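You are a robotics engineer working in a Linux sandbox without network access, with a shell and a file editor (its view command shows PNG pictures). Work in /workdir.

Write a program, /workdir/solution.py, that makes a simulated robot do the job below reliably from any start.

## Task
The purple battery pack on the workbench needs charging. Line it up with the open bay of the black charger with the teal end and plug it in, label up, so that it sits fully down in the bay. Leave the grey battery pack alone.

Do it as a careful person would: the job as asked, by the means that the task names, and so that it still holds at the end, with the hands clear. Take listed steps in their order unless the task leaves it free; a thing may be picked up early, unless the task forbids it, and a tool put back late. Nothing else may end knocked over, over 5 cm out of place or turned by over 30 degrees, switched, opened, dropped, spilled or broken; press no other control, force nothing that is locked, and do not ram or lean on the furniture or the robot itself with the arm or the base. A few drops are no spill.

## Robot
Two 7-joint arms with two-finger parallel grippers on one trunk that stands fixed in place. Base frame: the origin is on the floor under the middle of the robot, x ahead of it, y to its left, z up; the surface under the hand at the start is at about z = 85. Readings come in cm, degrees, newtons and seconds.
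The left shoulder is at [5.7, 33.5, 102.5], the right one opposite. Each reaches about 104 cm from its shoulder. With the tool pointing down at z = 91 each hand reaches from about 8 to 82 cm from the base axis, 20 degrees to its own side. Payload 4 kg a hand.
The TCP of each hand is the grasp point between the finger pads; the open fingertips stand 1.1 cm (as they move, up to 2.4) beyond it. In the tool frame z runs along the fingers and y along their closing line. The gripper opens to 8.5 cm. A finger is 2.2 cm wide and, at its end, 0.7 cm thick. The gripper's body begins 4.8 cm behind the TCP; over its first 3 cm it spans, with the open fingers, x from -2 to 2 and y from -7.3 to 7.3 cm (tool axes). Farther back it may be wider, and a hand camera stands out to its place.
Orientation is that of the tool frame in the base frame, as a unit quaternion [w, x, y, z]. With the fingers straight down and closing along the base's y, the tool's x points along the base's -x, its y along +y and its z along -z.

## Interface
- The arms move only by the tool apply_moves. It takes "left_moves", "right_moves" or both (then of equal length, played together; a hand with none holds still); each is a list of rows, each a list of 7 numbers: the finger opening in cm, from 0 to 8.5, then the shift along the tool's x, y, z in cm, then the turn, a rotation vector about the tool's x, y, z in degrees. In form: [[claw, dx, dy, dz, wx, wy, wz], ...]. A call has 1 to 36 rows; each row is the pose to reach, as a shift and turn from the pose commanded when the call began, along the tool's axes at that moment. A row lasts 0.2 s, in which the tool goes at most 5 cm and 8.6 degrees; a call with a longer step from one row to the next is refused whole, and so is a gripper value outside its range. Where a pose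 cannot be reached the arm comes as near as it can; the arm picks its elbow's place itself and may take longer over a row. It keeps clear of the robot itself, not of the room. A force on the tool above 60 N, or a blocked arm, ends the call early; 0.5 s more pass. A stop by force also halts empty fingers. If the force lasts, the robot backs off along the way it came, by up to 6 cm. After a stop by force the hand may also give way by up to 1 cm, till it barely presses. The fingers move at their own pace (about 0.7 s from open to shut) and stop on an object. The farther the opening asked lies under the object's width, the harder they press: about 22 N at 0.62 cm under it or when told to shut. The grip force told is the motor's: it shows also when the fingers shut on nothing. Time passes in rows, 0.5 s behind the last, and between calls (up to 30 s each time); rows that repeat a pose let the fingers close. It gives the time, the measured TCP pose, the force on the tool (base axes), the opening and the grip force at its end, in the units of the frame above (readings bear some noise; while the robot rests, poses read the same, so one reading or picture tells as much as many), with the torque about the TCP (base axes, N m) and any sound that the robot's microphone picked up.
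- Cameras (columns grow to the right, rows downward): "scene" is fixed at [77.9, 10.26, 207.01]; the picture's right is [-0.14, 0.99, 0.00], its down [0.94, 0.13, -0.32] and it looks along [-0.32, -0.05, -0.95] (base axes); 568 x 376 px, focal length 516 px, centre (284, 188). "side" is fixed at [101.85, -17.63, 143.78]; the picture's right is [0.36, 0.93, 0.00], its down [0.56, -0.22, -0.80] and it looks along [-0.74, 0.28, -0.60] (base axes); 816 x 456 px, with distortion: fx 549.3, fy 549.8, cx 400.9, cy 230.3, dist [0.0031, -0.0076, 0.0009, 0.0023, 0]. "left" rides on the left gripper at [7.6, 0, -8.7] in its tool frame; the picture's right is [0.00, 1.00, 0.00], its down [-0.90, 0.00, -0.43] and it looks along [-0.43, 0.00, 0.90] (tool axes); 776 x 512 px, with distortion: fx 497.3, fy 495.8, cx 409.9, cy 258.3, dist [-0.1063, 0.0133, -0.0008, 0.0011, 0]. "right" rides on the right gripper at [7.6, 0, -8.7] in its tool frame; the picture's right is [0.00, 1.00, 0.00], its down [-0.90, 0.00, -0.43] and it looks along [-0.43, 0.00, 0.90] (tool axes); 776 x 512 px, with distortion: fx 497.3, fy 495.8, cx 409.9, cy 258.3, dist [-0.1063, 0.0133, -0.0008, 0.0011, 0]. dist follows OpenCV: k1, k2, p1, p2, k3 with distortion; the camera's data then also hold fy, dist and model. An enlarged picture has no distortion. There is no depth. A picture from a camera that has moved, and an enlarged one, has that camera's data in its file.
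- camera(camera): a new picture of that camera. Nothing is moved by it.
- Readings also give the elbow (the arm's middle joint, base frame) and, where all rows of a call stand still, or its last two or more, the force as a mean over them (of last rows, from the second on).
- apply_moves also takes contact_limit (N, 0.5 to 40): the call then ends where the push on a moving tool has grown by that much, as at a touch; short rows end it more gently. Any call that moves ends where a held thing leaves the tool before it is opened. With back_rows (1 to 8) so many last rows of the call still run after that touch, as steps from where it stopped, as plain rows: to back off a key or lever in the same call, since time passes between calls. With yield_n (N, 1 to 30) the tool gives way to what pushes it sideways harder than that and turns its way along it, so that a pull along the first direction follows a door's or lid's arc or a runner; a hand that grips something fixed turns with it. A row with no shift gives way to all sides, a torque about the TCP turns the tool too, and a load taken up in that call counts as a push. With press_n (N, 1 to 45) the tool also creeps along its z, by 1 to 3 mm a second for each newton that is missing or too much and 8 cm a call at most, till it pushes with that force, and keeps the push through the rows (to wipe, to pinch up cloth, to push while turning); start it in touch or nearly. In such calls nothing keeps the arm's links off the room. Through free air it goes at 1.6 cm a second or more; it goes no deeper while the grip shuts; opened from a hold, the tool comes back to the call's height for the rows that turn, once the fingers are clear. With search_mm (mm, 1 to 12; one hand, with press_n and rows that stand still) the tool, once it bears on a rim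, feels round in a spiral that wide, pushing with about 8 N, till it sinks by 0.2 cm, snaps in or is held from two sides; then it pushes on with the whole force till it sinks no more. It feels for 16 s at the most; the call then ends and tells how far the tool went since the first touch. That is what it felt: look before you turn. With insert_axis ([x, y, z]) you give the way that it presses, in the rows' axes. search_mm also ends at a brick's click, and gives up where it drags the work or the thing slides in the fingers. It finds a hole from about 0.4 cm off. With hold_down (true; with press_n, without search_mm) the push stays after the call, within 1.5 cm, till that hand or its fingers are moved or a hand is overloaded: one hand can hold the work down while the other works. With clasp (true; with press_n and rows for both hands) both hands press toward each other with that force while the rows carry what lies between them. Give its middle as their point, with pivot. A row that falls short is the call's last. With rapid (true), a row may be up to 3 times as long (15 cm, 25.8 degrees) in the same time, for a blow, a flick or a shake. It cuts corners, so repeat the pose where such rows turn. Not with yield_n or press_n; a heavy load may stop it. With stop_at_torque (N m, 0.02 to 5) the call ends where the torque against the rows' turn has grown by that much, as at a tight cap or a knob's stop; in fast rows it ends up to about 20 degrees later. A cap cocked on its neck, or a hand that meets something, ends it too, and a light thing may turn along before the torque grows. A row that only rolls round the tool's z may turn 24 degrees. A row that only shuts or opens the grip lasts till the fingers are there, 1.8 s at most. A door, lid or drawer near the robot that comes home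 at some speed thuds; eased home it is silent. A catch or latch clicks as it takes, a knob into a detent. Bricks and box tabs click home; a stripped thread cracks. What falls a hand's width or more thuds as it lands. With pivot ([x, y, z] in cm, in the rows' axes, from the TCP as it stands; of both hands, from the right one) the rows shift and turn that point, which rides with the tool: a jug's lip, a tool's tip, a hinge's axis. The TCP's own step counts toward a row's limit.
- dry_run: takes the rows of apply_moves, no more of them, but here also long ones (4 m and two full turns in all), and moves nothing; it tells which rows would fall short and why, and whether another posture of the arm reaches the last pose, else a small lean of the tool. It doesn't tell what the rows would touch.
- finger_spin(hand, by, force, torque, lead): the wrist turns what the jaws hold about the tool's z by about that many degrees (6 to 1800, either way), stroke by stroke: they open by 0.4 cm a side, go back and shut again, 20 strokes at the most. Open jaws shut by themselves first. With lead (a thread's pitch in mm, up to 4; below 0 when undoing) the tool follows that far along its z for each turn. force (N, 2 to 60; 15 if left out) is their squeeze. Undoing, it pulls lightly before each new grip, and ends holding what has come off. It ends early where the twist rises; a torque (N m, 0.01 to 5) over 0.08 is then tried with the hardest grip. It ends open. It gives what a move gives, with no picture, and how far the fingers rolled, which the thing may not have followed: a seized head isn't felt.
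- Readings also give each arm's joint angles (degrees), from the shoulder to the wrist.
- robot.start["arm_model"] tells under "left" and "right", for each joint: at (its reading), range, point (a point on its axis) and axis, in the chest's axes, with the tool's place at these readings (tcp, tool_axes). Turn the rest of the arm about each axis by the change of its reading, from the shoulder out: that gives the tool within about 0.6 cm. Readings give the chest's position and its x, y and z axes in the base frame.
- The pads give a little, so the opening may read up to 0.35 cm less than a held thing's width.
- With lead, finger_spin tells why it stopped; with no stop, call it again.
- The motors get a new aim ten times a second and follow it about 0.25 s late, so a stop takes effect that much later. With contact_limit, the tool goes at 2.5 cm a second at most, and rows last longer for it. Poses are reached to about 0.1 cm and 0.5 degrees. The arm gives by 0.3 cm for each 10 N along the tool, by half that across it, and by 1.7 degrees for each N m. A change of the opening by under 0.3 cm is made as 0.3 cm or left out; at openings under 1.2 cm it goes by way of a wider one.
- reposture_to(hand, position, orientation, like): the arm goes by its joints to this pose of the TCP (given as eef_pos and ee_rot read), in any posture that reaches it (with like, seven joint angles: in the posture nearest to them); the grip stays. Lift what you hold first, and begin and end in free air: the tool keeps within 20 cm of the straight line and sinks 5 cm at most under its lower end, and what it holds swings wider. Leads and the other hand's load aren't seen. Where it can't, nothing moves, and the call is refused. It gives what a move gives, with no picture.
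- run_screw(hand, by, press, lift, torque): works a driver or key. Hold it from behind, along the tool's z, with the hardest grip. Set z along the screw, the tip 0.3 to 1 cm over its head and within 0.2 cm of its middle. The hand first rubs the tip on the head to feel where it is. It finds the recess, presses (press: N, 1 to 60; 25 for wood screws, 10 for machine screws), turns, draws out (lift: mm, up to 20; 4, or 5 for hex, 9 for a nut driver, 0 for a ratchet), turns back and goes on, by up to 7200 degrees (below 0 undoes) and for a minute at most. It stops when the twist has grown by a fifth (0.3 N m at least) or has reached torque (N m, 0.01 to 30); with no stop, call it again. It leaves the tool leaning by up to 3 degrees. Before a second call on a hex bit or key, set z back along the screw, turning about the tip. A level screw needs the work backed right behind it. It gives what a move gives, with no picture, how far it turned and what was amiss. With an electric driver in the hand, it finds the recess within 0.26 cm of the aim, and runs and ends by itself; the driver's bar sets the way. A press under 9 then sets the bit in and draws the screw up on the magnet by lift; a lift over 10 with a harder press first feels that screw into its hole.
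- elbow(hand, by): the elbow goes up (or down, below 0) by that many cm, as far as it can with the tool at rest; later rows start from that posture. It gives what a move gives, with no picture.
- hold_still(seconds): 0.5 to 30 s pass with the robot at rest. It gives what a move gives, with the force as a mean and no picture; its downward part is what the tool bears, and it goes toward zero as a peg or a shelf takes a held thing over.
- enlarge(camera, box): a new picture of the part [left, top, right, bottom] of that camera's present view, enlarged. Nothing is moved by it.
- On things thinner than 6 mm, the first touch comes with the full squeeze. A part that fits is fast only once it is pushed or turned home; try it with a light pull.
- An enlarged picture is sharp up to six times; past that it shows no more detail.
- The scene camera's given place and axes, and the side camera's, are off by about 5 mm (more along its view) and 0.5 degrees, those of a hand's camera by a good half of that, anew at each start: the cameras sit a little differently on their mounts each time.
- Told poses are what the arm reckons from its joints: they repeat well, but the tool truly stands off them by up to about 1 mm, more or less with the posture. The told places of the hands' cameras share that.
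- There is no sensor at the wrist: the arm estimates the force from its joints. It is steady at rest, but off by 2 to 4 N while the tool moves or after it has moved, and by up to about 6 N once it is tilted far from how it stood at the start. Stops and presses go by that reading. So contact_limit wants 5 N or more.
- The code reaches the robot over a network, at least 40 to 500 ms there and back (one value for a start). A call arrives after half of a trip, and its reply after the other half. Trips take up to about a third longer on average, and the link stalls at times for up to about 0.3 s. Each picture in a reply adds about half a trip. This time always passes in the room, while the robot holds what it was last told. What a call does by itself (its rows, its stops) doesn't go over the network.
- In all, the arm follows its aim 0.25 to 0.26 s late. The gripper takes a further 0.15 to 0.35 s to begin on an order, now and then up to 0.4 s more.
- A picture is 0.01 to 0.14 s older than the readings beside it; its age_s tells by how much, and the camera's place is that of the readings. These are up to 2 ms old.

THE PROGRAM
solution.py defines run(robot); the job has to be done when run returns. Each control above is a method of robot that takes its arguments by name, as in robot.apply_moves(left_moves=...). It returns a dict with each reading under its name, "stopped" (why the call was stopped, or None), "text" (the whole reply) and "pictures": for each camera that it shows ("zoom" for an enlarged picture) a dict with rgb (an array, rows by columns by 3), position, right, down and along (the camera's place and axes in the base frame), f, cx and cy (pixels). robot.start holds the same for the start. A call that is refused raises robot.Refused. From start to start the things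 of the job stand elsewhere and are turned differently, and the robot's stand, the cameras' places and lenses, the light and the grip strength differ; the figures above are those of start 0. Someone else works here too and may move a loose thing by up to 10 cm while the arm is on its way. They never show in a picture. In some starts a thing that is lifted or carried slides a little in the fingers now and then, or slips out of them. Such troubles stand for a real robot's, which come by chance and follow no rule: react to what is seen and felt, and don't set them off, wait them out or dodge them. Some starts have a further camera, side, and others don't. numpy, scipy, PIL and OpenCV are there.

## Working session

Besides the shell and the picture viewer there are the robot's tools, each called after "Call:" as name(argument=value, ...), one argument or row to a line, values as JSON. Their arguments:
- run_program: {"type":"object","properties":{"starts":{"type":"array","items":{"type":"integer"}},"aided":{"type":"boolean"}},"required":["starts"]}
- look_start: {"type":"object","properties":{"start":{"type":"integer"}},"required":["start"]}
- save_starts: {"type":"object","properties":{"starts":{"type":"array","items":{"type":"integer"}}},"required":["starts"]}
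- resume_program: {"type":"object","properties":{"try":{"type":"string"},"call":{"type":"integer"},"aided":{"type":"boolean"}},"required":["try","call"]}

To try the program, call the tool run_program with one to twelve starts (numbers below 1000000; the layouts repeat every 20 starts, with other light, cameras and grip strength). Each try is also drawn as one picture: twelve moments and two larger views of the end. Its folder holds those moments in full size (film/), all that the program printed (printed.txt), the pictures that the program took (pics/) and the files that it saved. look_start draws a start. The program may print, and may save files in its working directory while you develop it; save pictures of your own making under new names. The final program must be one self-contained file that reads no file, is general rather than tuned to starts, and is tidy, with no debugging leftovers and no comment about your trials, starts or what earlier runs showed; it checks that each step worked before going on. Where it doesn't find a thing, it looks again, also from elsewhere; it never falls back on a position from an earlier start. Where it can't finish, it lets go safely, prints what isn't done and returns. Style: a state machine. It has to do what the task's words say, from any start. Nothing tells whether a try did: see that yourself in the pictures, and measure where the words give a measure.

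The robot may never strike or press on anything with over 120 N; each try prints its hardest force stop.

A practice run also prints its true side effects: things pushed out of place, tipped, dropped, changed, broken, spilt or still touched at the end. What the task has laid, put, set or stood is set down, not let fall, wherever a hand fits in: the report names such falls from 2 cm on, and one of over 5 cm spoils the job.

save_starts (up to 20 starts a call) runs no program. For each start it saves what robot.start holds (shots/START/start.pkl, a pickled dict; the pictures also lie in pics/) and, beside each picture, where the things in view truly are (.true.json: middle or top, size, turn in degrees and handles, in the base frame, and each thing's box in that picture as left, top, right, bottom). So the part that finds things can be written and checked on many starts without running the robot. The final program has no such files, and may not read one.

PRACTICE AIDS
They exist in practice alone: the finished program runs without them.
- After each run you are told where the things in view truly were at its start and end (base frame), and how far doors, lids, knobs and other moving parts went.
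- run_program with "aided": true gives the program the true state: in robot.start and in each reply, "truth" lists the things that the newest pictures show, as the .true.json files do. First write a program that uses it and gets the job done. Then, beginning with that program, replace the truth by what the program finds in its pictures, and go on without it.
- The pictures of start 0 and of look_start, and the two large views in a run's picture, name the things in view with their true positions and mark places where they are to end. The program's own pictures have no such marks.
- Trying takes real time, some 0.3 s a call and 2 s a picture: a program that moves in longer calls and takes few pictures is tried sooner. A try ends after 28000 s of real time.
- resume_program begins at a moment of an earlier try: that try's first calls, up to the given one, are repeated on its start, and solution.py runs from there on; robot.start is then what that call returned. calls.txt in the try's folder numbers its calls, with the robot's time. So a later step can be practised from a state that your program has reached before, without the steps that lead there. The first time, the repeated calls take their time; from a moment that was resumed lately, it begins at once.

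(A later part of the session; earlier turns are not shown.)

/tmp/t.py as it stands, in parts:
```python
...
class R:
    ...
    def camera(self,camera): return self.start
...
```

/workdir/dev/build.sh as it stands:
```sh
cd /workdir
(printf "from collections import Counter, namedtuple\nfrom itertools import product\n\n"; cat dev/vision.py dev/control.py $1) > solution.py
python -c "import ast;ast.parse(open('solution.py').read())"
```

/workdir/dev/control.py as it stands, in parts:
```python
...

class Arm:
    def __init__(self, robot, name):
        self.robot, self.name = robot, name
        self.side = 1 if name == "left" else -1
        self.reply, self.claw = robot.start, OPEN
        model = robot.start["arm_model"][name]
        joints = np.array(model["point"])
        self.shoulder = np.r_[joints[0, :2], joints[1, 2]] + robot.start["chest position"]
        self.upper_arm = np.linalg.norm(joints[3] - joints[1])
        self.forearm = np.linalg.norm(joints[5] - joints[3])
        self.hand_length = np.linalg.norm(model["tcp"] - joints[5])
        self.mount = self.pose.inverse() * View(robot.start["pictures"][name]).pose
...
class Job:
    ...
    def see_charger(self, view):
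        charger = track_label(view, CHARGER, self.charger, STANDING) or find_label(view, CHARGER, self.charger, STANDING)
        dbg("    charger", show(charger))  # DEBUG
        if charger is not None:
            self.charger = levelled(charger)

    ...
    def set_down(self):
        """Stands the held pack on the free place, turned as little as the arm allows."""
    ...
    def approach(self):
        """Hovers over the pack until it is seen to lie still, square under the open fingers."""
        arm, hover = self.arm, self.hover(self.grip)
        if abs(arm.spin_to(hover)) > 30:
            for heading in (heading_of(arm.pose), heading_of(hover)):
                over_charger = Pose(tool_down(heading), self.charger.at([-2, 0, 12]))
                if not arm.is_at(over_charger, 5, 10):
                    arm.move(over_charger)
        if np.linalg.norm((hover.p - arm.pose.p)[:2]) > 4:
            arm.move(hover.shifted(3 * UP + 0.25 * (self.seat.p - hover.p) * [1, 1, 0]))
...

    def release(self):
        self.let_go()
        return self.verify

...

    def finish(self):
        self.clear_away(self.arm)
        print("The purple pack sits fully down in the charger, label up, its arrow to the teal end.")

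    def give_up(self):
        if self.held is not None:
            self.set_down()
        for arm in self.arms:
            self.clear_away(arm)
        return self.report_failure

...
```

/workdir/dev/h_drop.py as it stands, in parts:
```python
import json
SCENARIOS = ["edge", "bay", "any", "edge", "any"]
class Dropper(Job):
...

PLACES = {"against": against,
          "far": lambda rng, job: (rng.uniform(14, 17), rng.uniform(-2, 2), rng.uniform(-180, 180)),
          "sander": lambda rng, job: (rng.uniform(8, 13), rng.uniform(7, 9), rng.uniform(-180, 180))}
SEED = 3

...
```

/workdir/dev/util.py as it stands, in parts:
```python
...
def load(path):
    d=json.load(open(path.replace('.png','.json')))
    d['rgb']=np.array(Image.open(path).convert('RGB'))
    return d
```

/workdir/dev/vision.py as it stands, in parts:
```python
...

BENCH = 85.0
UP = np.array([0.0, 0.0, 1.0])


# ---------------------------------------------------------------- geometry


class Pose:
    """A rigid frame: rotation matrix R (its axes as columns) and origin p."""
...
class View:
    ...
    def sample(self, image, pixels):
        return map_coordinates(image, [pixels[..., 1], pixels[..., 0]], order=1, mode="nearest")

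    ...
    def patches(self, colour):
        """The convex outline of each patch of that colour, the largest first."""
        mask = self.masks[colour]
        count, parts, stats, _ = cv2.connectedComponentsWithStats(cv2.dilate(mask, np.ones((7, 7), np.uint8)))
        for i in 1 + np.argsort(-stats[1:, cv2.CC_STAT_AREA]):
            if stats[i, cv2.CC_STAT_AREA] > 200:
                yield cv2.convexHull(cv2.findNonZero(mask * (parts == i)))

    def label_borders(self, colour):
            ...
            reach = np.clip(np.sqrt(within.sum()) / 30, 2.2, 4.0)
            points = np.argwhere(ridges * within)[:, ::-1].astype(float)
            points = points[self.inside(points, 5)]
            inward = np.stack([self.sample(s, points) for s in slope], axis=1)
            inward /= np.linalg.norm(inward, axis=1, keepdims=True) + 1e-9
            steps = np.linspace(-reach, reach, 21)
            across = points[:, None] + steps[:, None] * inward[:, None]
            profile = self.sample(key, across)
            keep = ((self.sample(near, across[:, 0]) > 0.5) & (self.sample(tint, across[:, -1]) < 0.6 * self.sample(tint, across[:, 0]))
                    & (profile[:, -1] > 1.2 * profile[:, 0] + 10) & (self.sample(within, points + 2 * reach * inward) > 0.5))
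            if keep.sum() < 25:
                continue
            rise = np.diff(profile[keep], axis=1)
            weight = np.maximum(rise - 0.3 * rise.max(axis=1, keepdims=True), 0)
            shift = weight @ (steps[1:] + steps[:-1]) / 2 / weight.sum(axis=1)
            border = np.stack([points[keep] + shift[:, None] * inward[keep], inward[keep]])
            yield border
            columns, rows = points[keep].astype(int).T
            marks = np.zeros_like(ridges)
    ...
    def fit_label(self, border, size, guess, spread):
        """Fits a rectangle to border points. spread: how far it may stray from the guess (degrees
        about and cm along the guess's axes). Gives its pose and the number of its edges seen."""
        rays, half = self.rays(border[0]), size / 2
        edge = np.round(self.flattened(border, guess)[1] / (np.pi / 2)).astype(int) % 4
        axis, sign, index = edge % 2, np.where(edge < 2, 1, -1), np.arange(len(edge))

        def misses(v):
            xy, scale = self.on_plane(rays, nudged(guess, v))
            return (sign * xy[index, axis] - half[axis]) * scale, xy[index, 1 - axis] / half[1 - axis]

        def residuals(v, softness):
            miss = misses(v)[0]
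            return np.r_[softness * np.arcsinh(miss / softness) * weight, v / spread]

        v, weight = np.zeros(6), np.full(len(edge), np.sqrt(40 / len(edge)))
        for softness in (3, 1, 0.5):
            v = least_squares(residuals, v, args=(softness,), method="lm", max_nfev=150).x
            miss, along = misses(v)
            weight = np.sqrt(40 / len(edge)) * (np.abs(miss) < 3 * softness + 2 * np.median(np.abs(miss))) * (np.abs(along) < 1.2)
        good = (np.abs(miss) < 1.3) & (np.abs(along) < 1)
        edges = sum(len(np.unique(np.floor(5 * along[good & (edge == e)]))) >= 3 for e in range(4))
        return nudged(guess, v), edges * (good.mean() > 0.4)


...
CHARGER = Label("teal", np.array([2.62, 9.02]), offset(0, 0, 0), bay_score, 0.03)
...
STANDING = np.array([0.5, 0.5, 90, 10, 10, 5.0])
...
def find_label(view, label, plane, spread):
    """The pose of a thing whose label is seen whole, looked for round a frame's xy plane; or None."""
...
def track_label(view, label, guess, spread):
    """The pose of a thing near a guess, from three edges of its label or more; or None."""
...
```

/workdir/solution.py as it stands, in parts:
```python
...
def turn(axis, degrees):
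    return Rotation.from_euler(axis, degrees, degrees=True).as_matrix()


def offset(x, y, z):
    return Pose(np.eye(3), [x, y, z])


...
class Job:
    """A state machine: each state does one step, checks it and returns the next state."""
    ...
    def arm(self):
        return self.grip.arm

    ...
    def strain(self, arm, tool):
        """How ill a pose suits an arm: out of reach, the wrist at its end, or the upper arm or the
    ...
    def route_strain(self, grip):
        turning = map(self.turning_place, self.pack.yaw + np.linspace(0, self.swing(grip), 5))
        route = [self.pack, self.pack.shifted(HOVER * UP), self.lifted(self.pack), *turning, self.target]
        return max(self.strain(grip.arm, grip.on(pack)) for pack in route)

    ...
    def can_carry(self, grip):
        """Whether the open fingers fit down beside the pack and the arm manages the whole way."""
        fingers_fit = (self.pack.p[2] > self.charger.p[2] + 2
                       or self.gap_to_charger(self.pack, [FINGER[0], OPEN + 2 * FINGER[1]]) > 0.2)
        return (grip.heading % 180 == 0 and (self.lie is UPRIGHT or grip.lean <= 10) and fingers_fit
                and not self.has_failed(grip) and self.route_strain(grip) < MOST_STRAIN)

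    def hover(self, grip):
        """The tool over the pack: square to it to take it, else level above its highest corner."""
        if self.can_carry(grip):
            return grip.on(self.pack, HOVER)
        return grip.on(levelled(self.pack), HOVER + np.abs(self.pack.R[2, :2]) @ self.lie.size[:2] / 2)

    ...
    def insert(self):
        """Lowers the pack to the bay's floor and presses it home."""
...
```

```bash
cd /workdir && cat > dev/h_deep.py <<'EOF'


GRIP_DEPTH = 3.2
class Deep(Job):
    def align(self):
        print("deep grip: reached the bay without a slip")
        self.set_down()
        return None
    def recover(self):
        print("deep grip: SLIPPED")
        return None

def run(robot):
    Deep(robot).run()
EOF
sh dev/build.sh dev/h_deep.py; grep -n "State\|held" runs/024_start313/debug.txt | head -20 | cut -c1-200; grep -n -B4 -m1 "State: recover" runs/024_start315/debug.txt | cut -c1-600;  grep -n -B3 -m1 "State: recover" runs/023_start307/debug.txt | cut -c1-600; grep -n -B3 -m1 "State: recover" runs/024_start313/debug.txt | cut -c1-600
```

```text
1:State: survey
5:State: plan
7:State: sight_charger
16:State: plan
18:State: approach
23:State: grasp
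27:State: lift
28:    held [64.11 -1.29 90.37] [ 0.  -0.  86.1] in grip [-0.02 -0.07 -0.09] [ 0.1 -0.   0.2]
29:    35.3 right  [64.04, -1.27, 96.6] -94.1 0.0 [0.3, 1.2, 0.0] [24.2, 49.7, -1.1, 45.1, -7.9, 80.4, 62.1] E [35.49, -20.4, 129.71] stopped in row 5 (right hand): the held thing left the tool; the c
30:State: recover
33:State: relocate
36:State: plan
38:State: approach
41:State: grasp
45:State: lift
46:    held [64.32 -1.42 90.36] [-0.1 -0.1 85.8] in grip [-0.01 -0.05 -0.13] [-0.4  0.2 -0.1]
48:    held [64.22 -1.38 99.27] [-0.1  0.  85.8] in grip [-0.01 -0.05 -0.15] [-0.3  0.1  0. ]
49:State: carry
51:    held [48.1  -3.04 99.43] [-0.1 -0.  85.8] in grip [-0.01 -0.03 -0.08] [-0.3  0.   0. ]
53:    held [48.03 -2.88 98.47] [ 0.3 -2.   0.3] in grip [-0.13  0.04 -1.05] [-0.1 -1.9  0.1]
32-    42.3 right  [65.35, -8.15, 98.21] 98.8 6.59 [0.2, 0.5, -4.7] [30.2, 52.0, 25.0, 38.4, -19.2, 92.2, -96.2] E [35.09, -16.8, 128.21] None []
33-    held [65.23 -8.15 98.75] [  0.1  -0.  -80.9] in grip [-0.01 -0.12 -0.66] [0.1 0.1 0.3]
34-State: carry
35-    44.1 right  [57.17, -8.14, 98.55] 98.8 1.33 [1.9, 1.1, 0.4] [38.3, 39.3, 25.7, 63.5, -16.1, 80.5, -96.3] E [27.5, -16.8, 134.9] stopped in row 5 (right hand): the held thing left the tool; the commanded pose is now the measured one ['heard: thud']
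36:State: recover
32-State: lift
33-    held [62.63 -0.26 90.4 ] [  -0.1   -0.3 -152.5] in grip [-0.07 -0.07 -0.04] [-0.2 -0.3  0.3]
34-    46.4 right  [62.64, -0.37, 97.07] -152.7 0.0 [-0.4, -0.4, 0.0] [34.5, 53.6, 16.9, 35.9, -13.7, 91.5, 2.6] E [34.28, -14.19, 127.3] stopped in row 6 (right hand): the held thing left the tool; the commanded pose is now the measured one []
35:State: recover
27-State: lift
28-    held [64.11 -1.29 90.37] [ 0.  -0.  86.1] in grip [-0.02 -0.07 -0.09] [ 0.1 -0.   0.2]
29-    35.3 right  [64.04, -1.27, 96.6] -94.1 0.0 [0.3, 1.2, 0.0] [24.2, 49.7, -1.1, 45.1, -7.9, 80.4, 62.1] E [35.49, -20.4, 129.71] stopped in row 5 (right hand): the held thing left the tool; the commanded pose is now the measured one []
30:State: recover
```

Call:
run_program(
  starts=[307,313,315],
  aided=true,
)

```text
start 307: the program ran to its end; ended at 46 s after 24 calls; force stops 0; side effects: none; picture: runs/025_start307/film.png
truly, at the start (base frame, cm): purple battery pack middle [62.7, -0.4, 87.7], turned -63.0 degrees; charger bay top [43.0, 2.0, 88.0], turned 90.0 degrees; oil jug middle [46.0, -18.0, 90.5], turned -180.0 degrees; battery charger plug middle [30.2, 11.0, 97.0], turned 90.0 degrees; beeswax block middle [53.0, -10.0, 86.1], turned 90.0 degrees; hand brush middle [60.5, -24.9, 88.9], turned 90.0 degrees; new deal batten middle [35.0, -27.0, 86.7], turned 90.0 degrees; battery charger middle [45.0, 2.0, 87.7], turned 90.0 degrees; oil pot middle [49.0, -33.0, 87.5], turned 90.0 degrees; battery charger cord middle [33.2, 8.3, 87.4]; disc sander plug middle [30.2, 37.0, 97.0], turned 90.0 degrees; scouring sponge middle [68.0, -10.0, 86.6]; disc sander middle [58.5, 31.7, 97.6], turned 90.0 degrees; sanding disc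 middle [60.9, 31.0, 99.5], turned to -0.0 degrees (shut 0.0, open 360.0); paint brush middle [69.0, -26.0, 85.8], turned 90.0 degrees; disc sander cord middle [35.0, 34.8, 87.2]
truly, at the end (base frame, cm): purple battery pack middle [62.7, -0.3, 87.7], turned -63.0 degrees; charger bay top [43.0, 2.0, 88.0], turned 90.0 degrees; scouring sponge middle [68.0, -10.0, 86.6]; beeswax block middle [53.0, -10.0, 86.1], turned 90.0 degrees; stirring stick middle [71.0, 11.5, 85.2], turned 90.0 degrees; grey battery pack middle [78.0, 5.0, 87.7], turned 90.0 degrees; battery charger middle [45.0, 2.0, 87.7], turned 90.0 degrees; hand brush middle [60.5, -24.9, 88.9], turned 90.0 degrees; disc sander plug middle [30.2, 37.0, 97.0], turned 90.0 degrees; oil jug middle [46.0, -18.0, 90.5], turned -180.0 degrees; moisture meter middle [82.0, -14.3, 86.3], turned 90.0 degrees; moisture meter key middle [82.0, -18.2, 87.7], slid to -0.0 (shut 0.0, open 0.2); paint brush middle [69.0, -26.0, 85.8], turned 90.0 degrees; rough beech block middle [82.0, 19.0, 87.0], turned 90.0 degrees; sanding disc middle [60.9, 31.0, 99.5], turned to -0.0 degrees (shut 0.0, open 360.0); battery charger cord middle [33.2, 8.3, 87.4]
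truly, parts that move: sanding disc turns from 0 (shut) to 360 (open) degrees: -0 at the start, -0 to -0 on the way, -0 at the end; moisture meter key slides from 0 (shut) to 2 (open) mm: -0 at the start, -0 to -0 on the way, -0 at the end
deep grip: SLIPPED

start 313: the program ran to its end; ended at 70 s after 34 calls; force stops 0; side effects: none; picture: runs/025_start313/film.png
truly, at the start (base frame, cm): purple battery pack middle [64.0, -1.3, 87.7], turned 176.0 degrees; charger bay top [48.1, -3.0, 88.0], turned 90.0 degrees; battery charger plug middle [35.2, 6.0, 97.0], turned 90.0 degrees; oil jug middle [51.0, -23.0, 90.5], turned -180.0 degrees; disc sander plug middle [35.2, 32.0, 97.0], turned 90.0 degrees; battery charger cord middle [38.2, 3.3, 87.4]; battery charger middle [50.0, -3.0, 87.7], turned 90.0 degrees; beeswax block middle [58.0, -15.0, 86.1], turned 90.0 degrees; new deal batten middle [40.0, -32.0, 86.7], turned 90.0 degrees; disc sander cord middle [40.0, 29.8, 87.2]; hand brush middle [65.5, -29.9, 88.9], turned 90.0 degrees; disc sander middle [63.5, 26.7, 97.6], turned 90.0 degrees; sanding disc middle [65.9, 26.0, 99.5], turned to -0.0 degrees (shut 0.0, open 360.0); oil pot middle [54.0, -38.0, 87.5], turned 90.0 degrees; scouring sponge middle [73.0, -15.0, 86.6]; paint brush middle [74.0, -31.0, 85.8], turned 90.0 degrees
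truly, at the end (base frame, cm): purple battery pack middle [70.0, -3.6, 87.7], turned 170.0 degrees; charger bay top [48.1, -3.0, 88.0], turned 90.0 degrees; scouring sponge middle [73.0, -15.0, 86.6]; stirring stick middle [76.0, 6.5, 85.2], turned 90.0 degrees; grey battery pack middle [83.0, 0.0, 87.7], turned 90.0 degrees; beeswax block middle [58.0, -15.0, 86.1], turned 90.0 degrees; battery charger middle [50.0, -3.0, 87.7], turned 90.0 degrees; disc sander plug middle [35.2, 32.0, 97.0], turned 90.0 degrees; hand brush middle [65.5, -29.9, 88.9], turned 90.0 degrees; moisture meter middle [87.0, -19.3, 86.3], turned 90.0 degrees; rough beech block middle [87.0, 14.0, 87.0], turned 90.0 degrees; moisture meter key middle [87.0, -23.2, 87.7], slid to -0.0 (shut 0.0, open 0.2); oil jug middle [51.0, -23.0, 90.5], turned -180.0 degrees; paint brush middle [74.0, -31.0, 85.8], turned 90.0 degrees; sanding disc middle [65.9, 26.0, 99.5], turned to -0.0 degrees (shut 0.0, open 360.0); disc sander middle [63.5, 26.7, 97.6], turned 90.0 degrees
truly, parts that move: sanding disc turns from 0 (shut) to 360 (open) degrees: -0 at the start, -0 to -0 on the way, -0 at the end; moisture meter key slides from 0 (shut) to 2 (open) mm: -0 at the start, -0 to -0 on the way, -0 at the end
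deep grip: SLIPPED

start 315: the program ran to its end; ended at 59 s after 31 calls; force stops 0; side effects: none; picture: runs/025_start315/film.png
truly, at the start (base frame, cm): purple battery pack middle [65.4, -8.0, 87.7], turned 9.0 degrees; charger bay top [48.1, -8.0, 88.0], turned 90.0 degrees; battery charger plug middle [35.2, 1.0, 97.0], turned 90.0 degrees; disc sander plug middle [35.2, 27.0, 97.0], turned 90.0 degrees; oil jug middle [51.0, -28.0, 90.5], turned -180.0 degrees; new deal batten middle [40.0, -37.0, 86.7], turned 90.0 degrees; battery charger cord middle [38.2, -1.7, 87.4]; disc sander cord middle [40.0, 24.8, 87.2]; battery charger middle [50.0, -8.0, 87.7], turned 90.0 degrees; beeswax block middle [58.0, -20.0, 86.1], turned 90.0 degrees; disc sander middle [63.5, 21.7, 97.6], turned 90.0 degrees; oil pot middle [54.0, -43.0, 87.5], turned 90.0 degrees; sanding disc middle [66.0, 21.0, 99.5], turned to -0.0 degrees (shut 0.0, open 360.0); hand brush middle [65.5, -34.9, 88.9], turned 90.0 degrees; scouring sponge middle [73.0, -20.0, 86.6]
truly, at the end (base frame, cm): purple battery pack middle [64.6, -7.9, 87.7], turned 90.0 degrees; charger bay top [48.1, -8.0, 88.0], turned 90.0 degrees; battery charger middle [50.0, -8.0, 87.7], turned 90.0 degrees; beeswax block middle [58.0, -20.0, 86.1], turned 90.0 degrees; scouring sponge middle [73.0, -20.0, 86.6]; stirring stick middle [76.0, 1.5, 85.2], turned 90.0 degrees; grey battery pack middle [83.0, -5.0, 87.7], turned 90.0 degrees; hand brush middle [65.5, -34.9, 88.9], turned 90.0 degrees; oil jug middle [51.0, -28.0, 90.5], turned -180.0 degrees; disc sander plug middle [35.2, 27.0, 97.0], turned 90.0 degrees; battery charger cord middle [38.2, -1.7, 87.4]; rough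 beech block middle [87.0, 9.0, 87.0], turned 90.0 degrees; moisture meter middle [87.0, -24.3, 86.3], turned 90.0 degrees; disc sander middle [63.5, 21.7, 97.6], turned 90.0 degrees; paint brush middle [74.0, -36.0, 85.8], turned 90.0 degrees; sanding disc middle [66.0, 21.0, 99.5], turned to -0.0 degrees (shut 0.0, open 360.0)
truly, parts that move: sanding disc turns from 0 (shut) to 360 (open) degrees: -0 at the start, -0 to -0 on the way, -0 at the end; moisture meter key slides from 0 (shut) to 2 (open) mm: -0 at the start, -0 to -0 on the way, -0 at the end
deep grip: reached the bay without a slip
```

```bash
cd /workdir && for s in 307 313 315; do echo == $s; grep -A40 -m1 "State: grasp" runs/025_start$s/debug.txt | sed -E 's/\[[-0-9., ]+\] E \[[-0-9., ]+\]//' | cut -c1-210; done
```

```text
== 307
State: grasp
    42.0 right  [62.68, -0.37, 87.31] -152.6 8.52 [0.1, 1.0, 0.5]  None []
    between [62.65 -0.37 90.42] [  -0.    -0.3 -152.8]
    44.1 right  [62.69, -0.4, 87.47] -152.6 6.89 [-0.5, -1.5, 3.4]  None []
State: lift
    held [62.66 -0.33 90.4 ] [  -0.1   -0.1 -152.7] in grip [ 0.   -0.06 -0.16] [-0.3  0.  -0.1]
    46.2 right  [62.67, -0.43, 96.28] -152.6 1.8 [-1.1, 0.9, -0.8]  stopped in row 7 (right hand): the held thing left the tool; the commanded pose is now the measured one []
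State: recover
== 313
State: grasp
    65.6 right  [70.06, -3.47, 87.21] -99.7 8.51 [0.1, 0.7, 0.1]  None []
    between [70.06 -3.46 90.32] [-0.1 -0.  80.1]
    67.7 right  [70.04, -3.49, 87.39] -99.7 7.01 [0.0, 1.0, 3.8]  None []
State: lift
    held [70.08 -3.45 90.32] [-0.2  0.  80.2] in grip [ 0.05 -0.02 -0.16] [-0.3  0.  -0.2]
    69.8 right  [70.07, -3.6, 95.06] -99.8 0.0 [0.4, 0.7, -0.4]  stopped in row 6 (right hand): the held thing left the tool; the commanded pose is now the measured one []
State: recover
== 315
State: grasp
    37.2 right  [65.28, -8.12, 87.12] 98.9 8.5 [-1.0, 0.1, 0.7]  None []
    between [65.27 -8.09 90.36] [ -0.    0.  -81.2]
    39.1 right  [65.35, -8.07, 87.24] 98.9 6.75 [-2.0, -0.3, 4.0]  None []
State: lift
    held [65.26 -8.09 90.35] [  0.1   0.  -80.8] in grip [ 0.01 -0.08 -0.09] [-0.1  0.   0.3]
    41.1 right  [65.36, -8.11, 96.26] 98.9 6.75 [0.3, 0.1, -3.8]  None []
    held [65.24 -8.1  99.35] [ -0.1   0.  -80.9] in grip [-0.03 -0.11 -0.1 ] [-0.2  0.   0.2]
State: carry
    43.8 right  [48.04, -8.2, 96.24] 98.9 6.71 [1.1, -1.1, -2.8]  None []
    held [47.92 -8.18 99.34] [  0.   -0.  -80.8] in grip [-0.04 -0.11 -0.1 ] [-0.2 -0.   0.2]
    47.5 right  [48.0, -7.99, 96.33] 179.9 6.71 [0.7, 2.9, -2.7]  None []
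    held [47.83 -8.08 99.42] [-0.2 -0.   0.2] in grip [-0.17 -0.08 -0.11] [-0.4 -0.   0.3]
State: align
    48.6 right  [47.99, -7.98, 96.33] 179.8 6.71 [0.7, 3.0, -2.7]  None []
    50.8 right  [64.58, -7.99, 96.3] 179.8 6.71 [0.9, 2.3, -4.1]  None []
    55.5 right  [64.68, -7.91, 87.28] -179.8 6.71 [1.5, 0.6, -4.3]  stopped in row 5 (right hand): the force on the tool changed by as much as was asked; the commanded pose now lies on the row's line, as far al
    57.2 right  [64.68, -7.91, 87.28] -179.8 8.5 [1.7, 0.8, -1.0]  None []
    58.8 right  [64.72, -7.92, 92.28] -179.8 8.5 [0.6, 0.7, -0.4]  None []
```

```bash
cd /workdir && cat > dev/t_slips.py <<'EOF'
import glob,re
rows=[]
for d in sorted(glob.glob('runs/0*_start*')):
    try: t=open(d+'/debug.txt').read()
    except: continue
    if 'DROP' in t or 'TRUTH' in t or int(d[5:8])==25: continue
    for k,seg in enumerate(t.split('State: lift')[1:]):
        seg=re.split(r'State: (?:release|relocate|survey|tip_over)',seg)[0]
        out=[]
        for l in seg.split('\n'):
            m=re.search(r'in grip \[ ?[-\d.]+ +[-\d.]+ +([-\d.]+)',l)
            if m: out.append('%.1f'%float(m[1]))
            elif l.startswith('State:'): out.append(l[7:10].upper())
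        s=' '.join(out).replace('-0.0','0').replace('-0.1','0').replace('0.0','0')
        if 'REC' in s or re.search(r'-0\.[4-9]|-1',s): print(d[5:],k,s)
        rows.append(s)
print(len(rows))
EOF
python dev/t_slips.py
```

```text
008_start131 0 0 REC
008_start131 1 0 REC
008_start131 2 0 REC
009_start200 0 0 REC
009_start200 1 0 REC
009_start200 2 0 REC
009_start200 3 0 REC
009_start200 4 0 REC
009_start200 5 0 REC
009_start200 6 0 REC
009_start203 0 0 REC
009_start203 1 0 REC
009_start203 2 0 0 CAR 0 -0.7 ALI -0.7 -0.7 INS -0.7
009_start205 0 0 -0.7 CAR -0.7 REC
009_start206 0 0 0 CAR 0 0 -0.7 ALI -0.7 -0.7 INS -0.7
009_start218 0 0 0 CAR 0 -0.7 -1.1 ALI -1.1 -1.1 INS -1.1
013_start205 1 0 REC
013_start205 2 0 REC
013_start205 3 0 0 CAR -0.6 -0.7 ALI -0.7 -0.7 INS -0.7
020_start306 0 0 -0.4 CAR -0.5 -1.1 -1.5 ALI -1.5 -1.6 INS -1.5
021_start306 0 0 REC
023_start307 0 0 REC
023_start307 1 0 0 CAR 0 0 -0.6 ALI -0.6 -0.6 INS -0.6
024_start312 0 0 -0.7 CAR -0.7 -0.7 -0.7 ALI -0.7 -0.7 INS -0.6
024_start313 0 0 REC
024_start313 1 0 0 CAR 0 -1.1 ALI -1.1 -1.0 INS -1.1
024_start315 0 0 -0.7 CAR REC
024_start317 0 0 0 CAR 0 0 ALI 0 -0.7 -0.8 INS -0.7
024_start318 0 0 -0.2 CAR -0.2 0 -1.1 ALI -1.1 -1.1 INS -1.1
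55
```

```bash
cd /workdir && python - <<'EOF'
import re
def sub(path, old, new):
    t = open(path).read()
    assert t.count(old) == 1, (path, old, t.count(old))
    open(path, "w").write(t.replace(old, new))

V, C = "dev/vision.py", "dev/control.py"
sub(V, """            keep = ((self.sample(near, across[:, 0]) > 0.5) & (self.sample(tint, across[:, -1]) < 0.6 * self.sample(tint, across[:, 0]))
                    & (profile[:, -1] > 1.2 * profile[:, 0] + 10) & (self.sample(within, points + 2 * reach * inward) > 0.5))
""", """            outer, inner = across[:, 0], across[:, -1]
            keep = ((self.sample(near, outer) > 0.5)
                    & (self.sample(tint, inner) < 0.6 * self.sample(tint, outer))
                    & (profile[:, -1] > 1.2 * profile[:, 0] + 10)
                    & (self.sample(within, points + 2 * reach * inward) > 0.5))
""")
sub(V, """            weight = np.sqrt(40 / len(edge)) * (np.abs(miss) < 3 * softness + 2 * np.median(np.abs(miss))) * (np.abs(along) < 1.2)
""", """            close = np.abs(miss) < 3 * softness + 2 * np.median(np.abs(miss))
            weight = np.sqrt(40 / len(edge)) * close * (np.abs(along) < 1.2)
""")
sub(V, """# ---------------------------------------------------------------- geometry


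class Pose""", """# ---------------------------------------------------------------- geometry

class Pose""")
sub(V, """BENCH = 85.0
""", """BENCH = 85.0    # height of the workbench
""")
sub(C, """        charger = track_label(view, CHARGER, self.charger, STANDING) or find_label(view, CHARGER, self.charger, STANDING)
""", """        charger = (track_label(view, CHARGER, self.charger, STANDING)
                   or find_label(view, CHARGER, self.charger, STANDING))
""")
sub(C, '''"""Hovers over the pack until it is seen to lie still, square under the open fingers."""''',
       '''"""Brings the open fingers square over the pack, correcting by what the hand camera sees."""''')
sub(C, """class Arm:
    def __init__""", '''class Arm:
    """One arm: its readings, a rough model of its reach, and its motions."""

    def __init__''')
sub(C, """    def release(self):
""", '''    def release(self):
        """Opens the fingers and draws them up off the pack."""
''')
sub(C, """    def finish(self):
""", '''    def finish(self):
        """Takes the hand clear of the finished job."""
''')
sub(C, """    def give_up(self):
""", '''    def give_up(self):
        """Sets down what is held and takes both hands clear."""
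''')
open("dev/header.py", "w").write('''"""Plugs the purple battery pack into the charger with the teal end, label up.

Pack and charger are found by their white labels: roughly with the fixed cameras, then exactly with
a hand camera. The pack is taken from above, turned till its arrow points to the teal end, lowered
into the bay, pressed home and measured there. If it is moved or slips out of the fingers, it is
looked for and taken again. Lengths are in cm, angles in degrees, forces in newtons.
"""

from collections import Counter, namedtuple
from itertools import product

''')
open("dev/build.sh", "w").write('''cd /workdir
cat dev/header.py dev/vision.py dev/control.py $1 > solution.py
python -c "import ast;ast.parse(open('solution.py').read())"
''')
open("dev/final.sh", "w").write('''cd /workdir
cat dev/header.py dev/vision.py dev/control.py | grep -v '# DEBUG$' > solution.py
python -c "import ast;ast.parse(open('solution.py').read())"
''')
EOF
sh dev/final.sh; wc -l solution.py; awk 'length>120{print NR": "length}' solution.py; grep -n "dbg\|show(\|DEBUG\|\.log(\|open(" solution.py
python - <<'EOF'
import ast, collections, builtins
src=open('/workdir/solution.py').read(); tree=ast.parse(src)
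names=collections.Counter()
for n in ast.walk(tree):
    if isinstance(n,ast.Name) and isinstance(n.ctx,ast.Load): names[n.id]+=1
    if isinstance(n,ast.Attribute) and isinstance(n.ctx,ast.Load): names[n.attr]+=1
defs=set()
for n in ast.walk(tree):
    if isinstance(n,(ast.FunctionDef,ast.ClassDef)): defs.add(n.name)
    if isinstance(n,ast.Name) and isinstance(n.ctx,ast.Store): defs.add(n.id)
    if isinstance(n,ast.Attribute) and isinstance(n.ctx,ast.Store): defs.add(n.attr)
    if isinstance(n,ast.alias): defs.add(n.asname or n.name)
    if isinstance(n,ast.arg): defs.add(n.arg)
    if isinstance(n,ast.ExceptHandler) and n.name: defs.add(n.name)
print("unused:",[d for d in defs if not names[d]])
print("undefined:",{n.id for n in ast.walk(tree) if isinstance(n,ast.Name) and n.id not in defs and not hasattr(builtins,n.id)})
# per-function unused locals
for f in ast.walk(tree):
    if isinstance(f,ast.FunctionDef):
        st={n.id for n in ast.walk(f) if isinstance(n,ast.Name) and isinstance(n.ctx,ast.Store)}|{a.arg for a in f.args.args}
        ld={n.id for n in ast.walk(f) if isinstance(n,ast.Name) and isinstance(n.ctx,ast.Load)}
        if st-ld-{'_','self'}: print(f.name,st-ld)
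EOF
tail -30 solution.py; sed -n 1,24p solution.py
```

```text
1075 solution.py
94:        r, g, b = np.log(cv2.GaussianBlur(self.rgb, (0, 0), 0.9) + 10).transpose(2, 0, 1)
unused: ['__init__', '__mul__', '_']
undefined: set()
patches {'_', 'count'}
        self.pack, self.held = self.arm.pose * self.held, None
        self.arm.move(self.arm.pose.shifted(2 * UP))
        self.arm.grip(OPEN)
        return self.relocate

    def put_back(self):
        """Stands the pack on the bench again, to begin afresh."""
        self.set_down()
        self.sighted_by.clear()
        return self.survey

    def finish(self):
        """Takes the hand clear of the finished job."""
        self.clear_away(self.arm)
        print("The purple pack sits fully down in the charger, label up, its arrow to the teal end.")

    def give_up(self):
        """Sets down what is held and takes both hands clear."""
        if self.held is not None:
            self.set_down()
        for arm in self.arms:
            self.clear_away(arm)
        return self.report_failure

    def report_failure(self):
        print("Not done: the purple pack is not seated in the charger.")


def run(robot):
    Job(robot).run()
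"""Plugs the purple battery pack into the charger with the teal end, label up.

Pack and charger are found by their white labels: roughly with the fixed cameras, then exactly with
a hand camera. The pack is taken from above, turned till its arrow points to the teal end, lowered
into the bay, pressed home and measured there. If it is moved or slips out of the fingers, it is
looked for and taken again. Lengths are in cm, angles in degrees, forces in newtons.
"""

from collections import Counter, namedtuple
from itertools import product

import cv2
import numpy as np
from scipy.ndimage import map_coordinates
from scipy.optimize import least_squares, minimize
from scipy.spatial.transform import Rotation

BENCH = 85.0    # height of the workbench
UP = np.array([0.0, 0.0, 1.0])


# ---------------------------------------------------------------- geometry

class Pose:
```

```bash
cd /workdir && sed -i 's/        count, parts, stats, _ = cv2.connectedComponentsWithStats/        _, parts, stats, _ = cv2.connectedComponentsWithStats/' dev/vision.py && sh dev/build.sh && cat dev/t_reach.py; cat dev/util.py | head -40; ls shots | tr '\n' ' '
```

```text
import sys,pickle,time
sys.path.insert(0,'/workdir')
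from solution import *
class R: pass
r=R(); r.start=pickle.load(open('shots/0/start.pkl','rb'))
job=Job(r)
for lie in (UPRIGHT,ON_SIDE,ON_END,UPSIDE_DOWN):
  job.lie=lie
  for bay in ((48,2),(48,-8),(43,-3)):
    job.charger=job.site=offset(bay[0]+7.2,bay[1],90.5)
    print(lie.size,lie.facing,bay)
    for x in (16.5,20,24,28):
        row=[]
        for yaw in range(0,360,30):
            job.pack=Pose(turn('z',yaw),[bay[0]+x,bay[1],85+lie.height])
            t=time.time(); g=min(job.grips,key=job.cost); t=time.time()-t
            c=job.can_carry(g)
            row.append(f"{(job.route_strain(g) if c else job.strain(g.arm,job.hover(g))):3.0f}{g.arm.name[0]}{g.lean:02d}{' ' if c else 'S'}")
        print(f'{x:4}',' '.join(row),round(t,2))
import json, sys, numpy as np
from PIL import Image
sys.path.insert(0,'/workdir')
from solution import *
def load(path):
    d=json.load(open(path.replace('.png','.json')))
    d['rgb']=np.array(Image.open(path).convert('RGB'))
    return d
0 1 10 11 12 13 14 15 16 17 18 19 2 3 4 5 6 7 8 9 
```

```bash
cd /workdir && cat > dev/t_reach2.py <<'EOF'
import sys,pickle,time
sys.path.insert(0,'/workdir')
from solution import *
class R: pass
r=R(); r.start=pickle.load(open('shots/0/start.pkl','rb'))
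job=Job(r)
for bay in ((38,2),(38,-8),(43,7),(43,-8),(43,-13),(48,7),(48,-13),(53,2),(53,-8),(58,-3)):
    job.charger=job.site=offset(bay[0]+7.2,bay[1],90.5)
    print(bay)
    for x in (16,20,24):
        row=[]
        for yaw in range(0,360,45):
            job.pack=Pose(turn('z',yaw),[bay[0]+x,bay[1],90.4])
            g=min(job.grips,key=job.cost)
            c=job.can_carry(g)
            row.append(f"{(job.route_strain(g) if c else job.strain(g.arm,job.hover(g))):3.0f}{g.arm.name[0]}{g.lean:02d}{' ' if c else 'S'}")
        print(f'{x:4}',' '.join(row))
EOF
python dev/t_reach2.py; python - <<'EOF'
import json,glob
for s in range(20):
    t=json.load(open(glob.glob(f'/workdir/shots/{s}/pics/*scene.true.json')[0]))
    th=t['things'] if isinstance(t,dict) else t
    p=[x for x in th if 'purple' in x['name']]; b=[x for x in th if 'plug' in x['name'] and 'sander' in x['name']] or [x for x in th if 'oil pot' in x['name']]
    print(s,[ (x['centre'][:2],x.get('yaw')) for x in p],[(x['name'],x['centre'][:2]) for x in b])
EOF
```

```text
(38, 2)
  16   0l10    0r10    3l00    0l10    0l10    0r10    3l00    0l10 
  20   0r20    0r20    5l10    0l20    0r20    0r20    5l10    0l20 
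  24   0l30    1r30    0l20S   2l20    2l20    3r20    0l20S   1l30 
(38, -8)
  16   0r10    0r10    2r00    2r00    2r00    0r10    2r00    0r10 
  20   1r10    1r10    5r00    5r00    1r10    1r10    5r00    3r10 
  24   1r20    2r20    0r20S   5l20    4r10    2r20    0r20S   2l30 
(43, 7)
  16   0l00    0l00    0l00    0r00    0l00    0l00    0l00    0l00 
  20   0l00    0l00    0l00    0l00    0l00    0l00    0l00    0l00 
  24   0l10    0l10    1l10    0l10    0l10    0l10    1l10    0l10 
(43, -8)
  16   0r00    0r00    0r00    0r00    0r00    0r00    0r00    0r00 
  20   0r00    0r00    0r00    0r00    0r00    0r00    0r00    0r00 
  24   0r10    0r10    1r10    4r00    0r10    0r10    1r10    0r10 
(43, -13)
  16   0r00    0r00    0r00    0r00    0r00    0r00    0r00    0r00 
  20   0r00    0r00    0r00    0r00    0r00    0r00    0r00    0r00 
  24   1r00    1r00    1r00    1r00    1r00    1r00    1r00    1r00 
(48, 7)
  16   0l00    0l00    0l00    0l00    0l00    0l00    0l00    0l00 
  20   0l00    0l00    0l00    0l00    0l00    0l00    0l00    0l00 
  24   0l10    0l20    0l20    0l10    0l10    0r20    0l20    0l10 
(48, -13)
  16   0r00    0r00    0r00    0r00    0r00    0r00    0r00    0r00 
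  20   0r00    0r00    0r00    0r00    0r00    0r00    0r00    0r00 
  24   0r10    0r10    0r10    0r10S   4r10    0r10    0r10    0r10 
(53, 2)
  16   0r10    0r10    0r20    0l10    0l10    0r10    0l20    0l10 
  20   0r20    0r20    0l30    0l20    4l20    0r20    0l30    0l20 
  24   0l20    0r30    0l20S   0l20    4l20    0r20S   0l20S   0l20 
(53, -8)
  16   0r10    0r10    0r10    3r00    3r00    0r10    0r10    0r10 
  20   0r10    0r10    0r30    0r10S   1r10    0r10    0r30    0r20 
  24   0r20    0r20    0r20S   0r20S   0r20S   0r20    0r20S   0l30 
(58, -3)
  16   0r20    0r20    0r30S   0l20S   0r20S   0r20S   0r20S   0l20 
  20   0r30    0r30    0r20S   0r20S   0r20S   0r20S   0r20S   0l30 
  24   0r30    0r30    0r30S   0l30S   0r30S   0r30S   0r30S   0l30S
0 [([63.6, -0.2], 4.0)] [('disc sander plug', [35.2, 37.0])]
1 [([67.0, -0.7], -1.0)] [('disc sander plug', [35.2, 32.0])]
2 [([65.5, -0.5], 98.0)] [('disc sander plug', [35.2, 32.0])]
3 [([63.0, 1.4], 37.0)] [('disc sander plug', [30.2, 37.0])]
4 [([67.9, -6.3], 34.0)] [('disc sander plug', [35.2, 27.0])]
5 [([66.5, -0.5], -30.0)] [('disc sander plug', [35.2, 32.0])]
6 [([61.5, 8.0], -89.0)] [('disc sander plug', [35.2, 32.0])]
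7 [([62.7, -0.4], -63.0)] [('disc sander plug', [30.2, 37.0])]
8 [([62.6, -2.9], 94.0)] [('disc sander plug', [30.2, 32.0])]
9 [([65.0, -2.9], -92.0)] [('disc sander plug', [35.2, 32.0])]
10 [([60.9, -3.9], 38.0)] [('disc sander plug', [30.2, 32.0])]
11 [([66.3, -1.5], -166.0)] [('disc sander plug', [35.2, 32.0])]
12 [([65.9, -3.8], -48.0)] [('disc sander plug', [35.2, 32.0])]
13 [([64.0, -1.3], 176.0)] [('disc sander plug', [35.2, 32.0])]
14 [([71.1, -9.0], 150.0)] [('disc sander plug', [35.2, 27.0])]
15 [([65.4, -8.0], 9.0)] [('disc sander plug', [35.2, 27.0])]
16 [([50.8, 8.3], 94.0)] [('disc sander plug', [35.2, 32.0])]
17 [([65.8, 1.0], 133.0)] [('disc sander plug', [35.2, 37.0])]
18 [([62.3, -2.9], -77.0)] [('disc sander plug', [30.2, 32.0])]
19 [([67.4, -0.6], 128.0)] [('disc sander plug', [35.2, 32.0])]
```

```bash
cd /workdir && python - <<'EOF'
t=open('dev/h_drop.py').read()
t=t.replace('SCENARIOS = ["edge", "bay", "any", "edge", "any"]','SCENARIOS = ["left", "right", "left", "left", "right"]').replace('SEED = 3','SEED = 11')
t=t.replace('''PLACES = {"against": against,''','''def left(rng, job):
    yaw = rng.uniform(-180, 180)
    half = 4.65 * abs(np.sin(np.radians(yaw))) + 3.3 * abs(np.cos(np.radians(yaw)))
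    return rng.uniform(-7, 4), 5.5 + half + rng.uniform(1.0, 1.8), yaw

PLACES = {"against": against, "left": left,
          "right": lambda rng, job: (rng.uniform(9, 13), rng.uniform(-5, -3), rng.uniform(-180, 180)),''')
open('dev/h_drop.py','w').write(t)
EOF
sh dev/build.sh dev/h_drop.py
```

```text
(no output)
```

Call:
run_program(
  starts=[0,8,14,3],
  aided=true,
)

```text
start 0: the program ran to its end; ended at 397 s after 195 calls; force stops 0; side effects: none; picture: runs/026_start0/film.png
truly, at the start (base frame, cm): purple battery pack middle [63.6, -0.2, 87.7], turned 4.0 degrees; charger bay top [48.0, 2.0, 88.0], turned 90.0 degrees; disc sander plug middle [35.2, 37.0, 97.0], turned 90.0 degrees; disc sander middle [63.5, 31.7, 97.6], turned 90.0 degrees; sanding disc middle [65.9, 31.0, 99.5], turned to -0.0 degrees (shut 0.0, open 360.0); oil jug middle [51.0, -18.0, 90.5], turned -180.0 degrees; battery charger plug middle [35.2, 11.0, 97.0], turned 90.0 degrees; disc sander cord middle [40.0, 34.8, 87.2]; new deal batten middle [40.0, -27.0, 86.7], turned 90.0 degrees; beeswax block middle [58.0, -10.0, 86.1], turned 90.0 degrees; battery charger cord middle [38.2, 8.3, 87.4]; battery charger middle [50.0, 2.0, 87.7], turned 90.0 degrees; hand brush middle [65.5, -24.9, 88.9], turned 90.0 degrees; oil pot middle [54.0, -33.0, 87.5], turned 90.0 degrees; scouring sponge middle [73.0, -10.0, 86.6]; stirring stick middle [76.0, 11.5, 85.2], turned 90.0 degrees
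truly, at the end (base frame, cm): purple battery pack middle [48.1, 2.0, 90.8], turned 90.0 degrees; charger bay top [48.1, 2.0, 88.0], turned 90.0 degrees; disc sander plug middle [35.2, 37.0, 97.0], turned 90.0 degrees; battery charger plug middle [35.2, 11.0, 97.0], turned 90.0 degrees; disc sander cord middle [40.0, 34.8, 87.2]; new deal batten middle [40.0, -27.0, 86.7], turned 90.0 degrees; disc sander middle [63.5, 31.7, 97.6], turned 90.0 degrees; sanding disc middle [65.9, 31.0, 99.5], turned to -0.0 degrees (shut 0.0, open 360.0); oil jug middle [51.0, -18.0, 90.5], turned -180.0 degrees; oil pot middle [54.0, -33.0, 87.5], turned 90.0 degrees; battery charger cord middle [38.2, 8.3, 87.4]; rough pine board middle [50.0, -55.0, 85.9], turned 90.0 degrees; hand brush middle [65.5, -24.9, 88.9], turned 90.0 degrees
truly, parts that move: sanding disc turns from 0 (shut) to 360 (open) degrees: -0 at the start, -0 to -0 on the way, -0 at the end; moisture meter key slides from 0 (shut) to 2 (open) mm: -0 at the start, -0 to -0 on the way, -0 at the end
The purple pack sits fully down in the charger, label up, its arrow to the teal end.

start 8: the program ran to its end; ended at 376 s after 214 calls; force stops 0; side effects: none; picture: runs/026_start8/film.png
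truly, at the start (base frame, cm): purple battery pack middle [62.6, -2.9, 87.7], turned 94.0 degrees; charger bay top [43.0, -3.0, 88.0], turned 90.0 degrees; battery charger plug middle [30.2, 6.0, 97.0], turned 90.0 degrees; disc sander middle [58.5, 26.6, 97.6], turned 90.0 degrees; oil jug middle [46.0, -23.0, 90.5], turned -180.0 degrees; sanding disc middle [61.0, 26.0, 99.5], turned to -0.0 degrees (shut 0.0, open 360.0); disc sander plug middle [30.2, 32.0, 97.0], turned 90.0 degrees; beeswax block middle [53.0, -15.0, 86.1], turned 90.0 degrees; disc sander cord middle [35.1, 29.8, 87.2]; battery charger middle [45.0, -3.0, 87.7], turned 90.0 degrees; battery charger cord middle [33.2, 3.2, 87.4]; hand brush middle [60.5, -30.0, 88.9], turned 90.0 degrees; new deal batten middle [35.0, -32.0, 86.7], turned 90.0 degrees; oil pot middle [49.0, -38.0, 87.5], turned 90.0 degrees; scouring sponge middle [68.0, -15.0, 86.6]; paint brush middle [69.0, -31.0, 85.8], turned 90.0 degrees
truly, at the end (base frame, cm): purple battery pack middle [43.1, -2.9, 90.8], turned 90.0 degrees; charger bay top [43.1, -3.0, 88.0], turned 90.0 degrees; disc sander plug middle [30.2, 32.0, 97.0], turned 90.0 degrees; disc sander middle [58.5, 26.7, 97.6], turned 90.0 degrees; sanding disc middle [61.0, 26.0, 99.5], turned to -0.0 degrees (shut 0.0, open 360.0); disc sander cord middle [35.1, 29.8, 87.2]; oil jug middle [46.0, -23.0, 90.5], turned -180.0 degrees; new deal batten middle [35.0, -32.0, 86.7], turned 90.0 degrees; oil pot middle [49.0, -38.0, 87.5], turned 90.0 degrees; battery charger plug middle [30.2, 6.0, 97.0], turned 90.0 degrees; hand brush middle [60.5, -30.0, 88.9], turned 90.0 degrees; beeswax block middle [53.0, -15.0, 86.1], turned 90.0 degrees; rough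 pine board middle [45.0, -60.0, 85.9], turned 90.0 degrees
truly, parts that move: sanding disc turns from 0 (shut) to 360 (open) degrees: -0 at the start, -0 to -0 on the way, -0 at the end; moisture meter key slides from 0 (shut) to 2 (open) mm: -0 at the start, -0 to -0 on the way, -0 at the end
The pack slipped out of the fingers.
The purple pack sits fully down in the charger, label up, its arrow to the teal end.

start 14: the program ran to its end; ended at 385 s after 232 calls; force stops 0; side effects: none; picture: runs/026_start14/film.png
truly, at the start (base frame, cm): purple battery pack middle [71.1, -9.0, 87.7], turned 150.0 degrees; charger bay top [48.1, -8.0, 88.0], turned 90.0 degrees; disc sander plug middle [35.2, 27.0, 97.0], turned 90.0 degrees; battery charger plug middle [35.2, 1.0, 97.0], turned 90.0 degrees; oil jug middle [51.0, -28.0, 90.5], turned -180.0 degrees; disc sander middle [63.5, 21.7, 97.6], turned 90.0 degrees; disc sander cord middle [40.0, 24.8, 87.2]; sanding disc middle [66.0, 21.0, 99.5], turned to -0.0 degrees (shut 0.0, open 360.0); new deal batten middle [40.0, -37.0, 86.7], turned 90.0 degrees; oil pot middle [54.0, -43.0, 87.5], turned 90.0 degrees; battery charger cord middle [38.2, -1.7, 87.4]; hand brush middle [65.5, -34.9, 88.9], turned 90.0 degrees; beeswax block middle [58.0, -20.0, 86.1], turned 90.0 degrees; battery charger middle [50.0, -8.0, 87.7], turned 90.0 degrees; paint brush middle [74.0, -36.0, 85.8], turned 90.0 degrees; scouring sponge middle [73.0, -20.0, 86.6]
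truly, at the end (base frame, cm): purple battery pack middle [48.1, -8.0, 90.8], turned 90.0 degrees; charger bay top [48.0, -8.0, 88.0], turned 90.0 degrees; disc sander plug middle [35.2, 27.0, 97.0], turned 90.0 degrees; new deal batten middle [40.0, -37.0, 86.7], turned 90.0 degrees; oil jug middle [51.0, -28.0, 90.5], turned -180.0 degrees; disc sander cord middle [40.0, 24.8, 87.2]; disc sander middle [63.5, 21.7, 97.6], turned 90.0 degrees; sanding disc middle [66.0, 21.0, 99.5], turned to -0.0 degrees (shut 0.0, open 360.0); oil pot middle [54.0, -43.0, 87.5], turned 90.0 degrees; battery charger plug middle [35.2, 1.0, 97.0], turned 90.0 degrees; hand brush middle [65.5, -34.9, 88.9], turned 90.0 degrees; beeswax block middle [58.0, -20.0, 86.1], turned 90.0 degrees; battery charger middle [50.0, -8.0, 87.7], turned 90.0 degrees
truly, parts that move: sanding disc turns from 0 (shut) to 360 (open) degrees: -0 at the start, -0 to -0 on the way, -0 at the end
The purple pack sits fully down in the charger, label up, its arrow to the teal end.

start 3: the program ran to its end; ended at 362 s after 210 calls; force stops 0; side effects: none; picture: runs/026_start3/film.png
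truly, at the start (base frame, cm): purple battery pack middle [63.0, 1.4, 87.7], turned 37.0 degrees; charger bay top [43.0, 2.0, 88.0], turned 90.0 degrees; oil jug middle [46.0, -18.0, 90.5], turned -180.0 degrees; battery charger plug middle [30.2, 11.0, 97.0], turned 90.0 degrees; disc sander plug middle [30.2, 37.0, 97.0], turned 90.0 degrees; sanding disc middle [60.9, 31.0, 99.5], turned to -0.0 degrees (shut 0.0, open 360.0); disc sander middle [58.5, 31.7, 97.6], turned 90.0 degrees; hand brush middle [60.5, -24.9, 88.9], turned 90.0 degrees; new deal batten middle [35.0, -27.0, 86.7], turned 90.0 degrees; beeswax block middle [53.0, -10.0, 86.1], turned 90.0 degrees; oil pot middle [49.0, -33.0, 87.5], turned 90.0 degrees; battery charger middle [45.0, 2.0, 87.7], turned 90.0 degrees; battery charger cord middle [33.2, 8.3, 87.4]; disc sander cord middle [35.0, 34.8, 87.2]; scouring sponge middle [68.0, -10.0, 86.6]; paint brush middle [69.0, -26.0, 85.8], turned 90.0 degrees
truly, at the end (base frame, cm): purple battery pack middle [43.1, 2.0, 90.8], turned 90.0 degrees; charger bay top [43.1, 2.0, 88.0], turned 90.0 degrees; disc sander plug middle [30.2, 37.0, 97.0], turned 90.0 degrees; disc sander middle [58.5, 31.7, 97.6], turned 90.0 degrees; sanding disc middle [60.9, 31.0, 99.5], turned to -0.0 degrees (shut 0.0, open 360.0); battery charger plug middle [30.2, 11.0, 97.0], turned 90.0 degrees; disc sander cord middle [35.0, 34.8, 87.2]; new deal batten middle [35.0, -27.0, 86.7], turned 90.0 degrees; oil jug middle [46.0, -18.0, 90.5], turned -180.0 degrees; oil pot middle [49.0, -33.0, 87.5], turned 90.0 degrees; hand brush middle [60.5, -24.9, 88.9], turned 90.0 degrees; rough pine board middle [45.0, -55.0, 85.9], turned 90.0 degrees; battery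 charger cord middle [33.2, 8.3, 87.4]
truly, parts that move: sanding disc turns from 0 (shut) to 360 (open) degrees: -0 at the start, -0 to -0 on the way, -0 at the end; moisture meter key slides from 0 (shut) to 2 (open) mm: -0 at the start, -0 to -0 on the way, -0 at the end
The pack slipped out of the fingers.
The pack slipped out of the fingers.
The pack slipped out of the fingers.
The pack slipped out of the fingers.
The purple pack sits fully down in the charger, label up, its arrow to the teal end.
```

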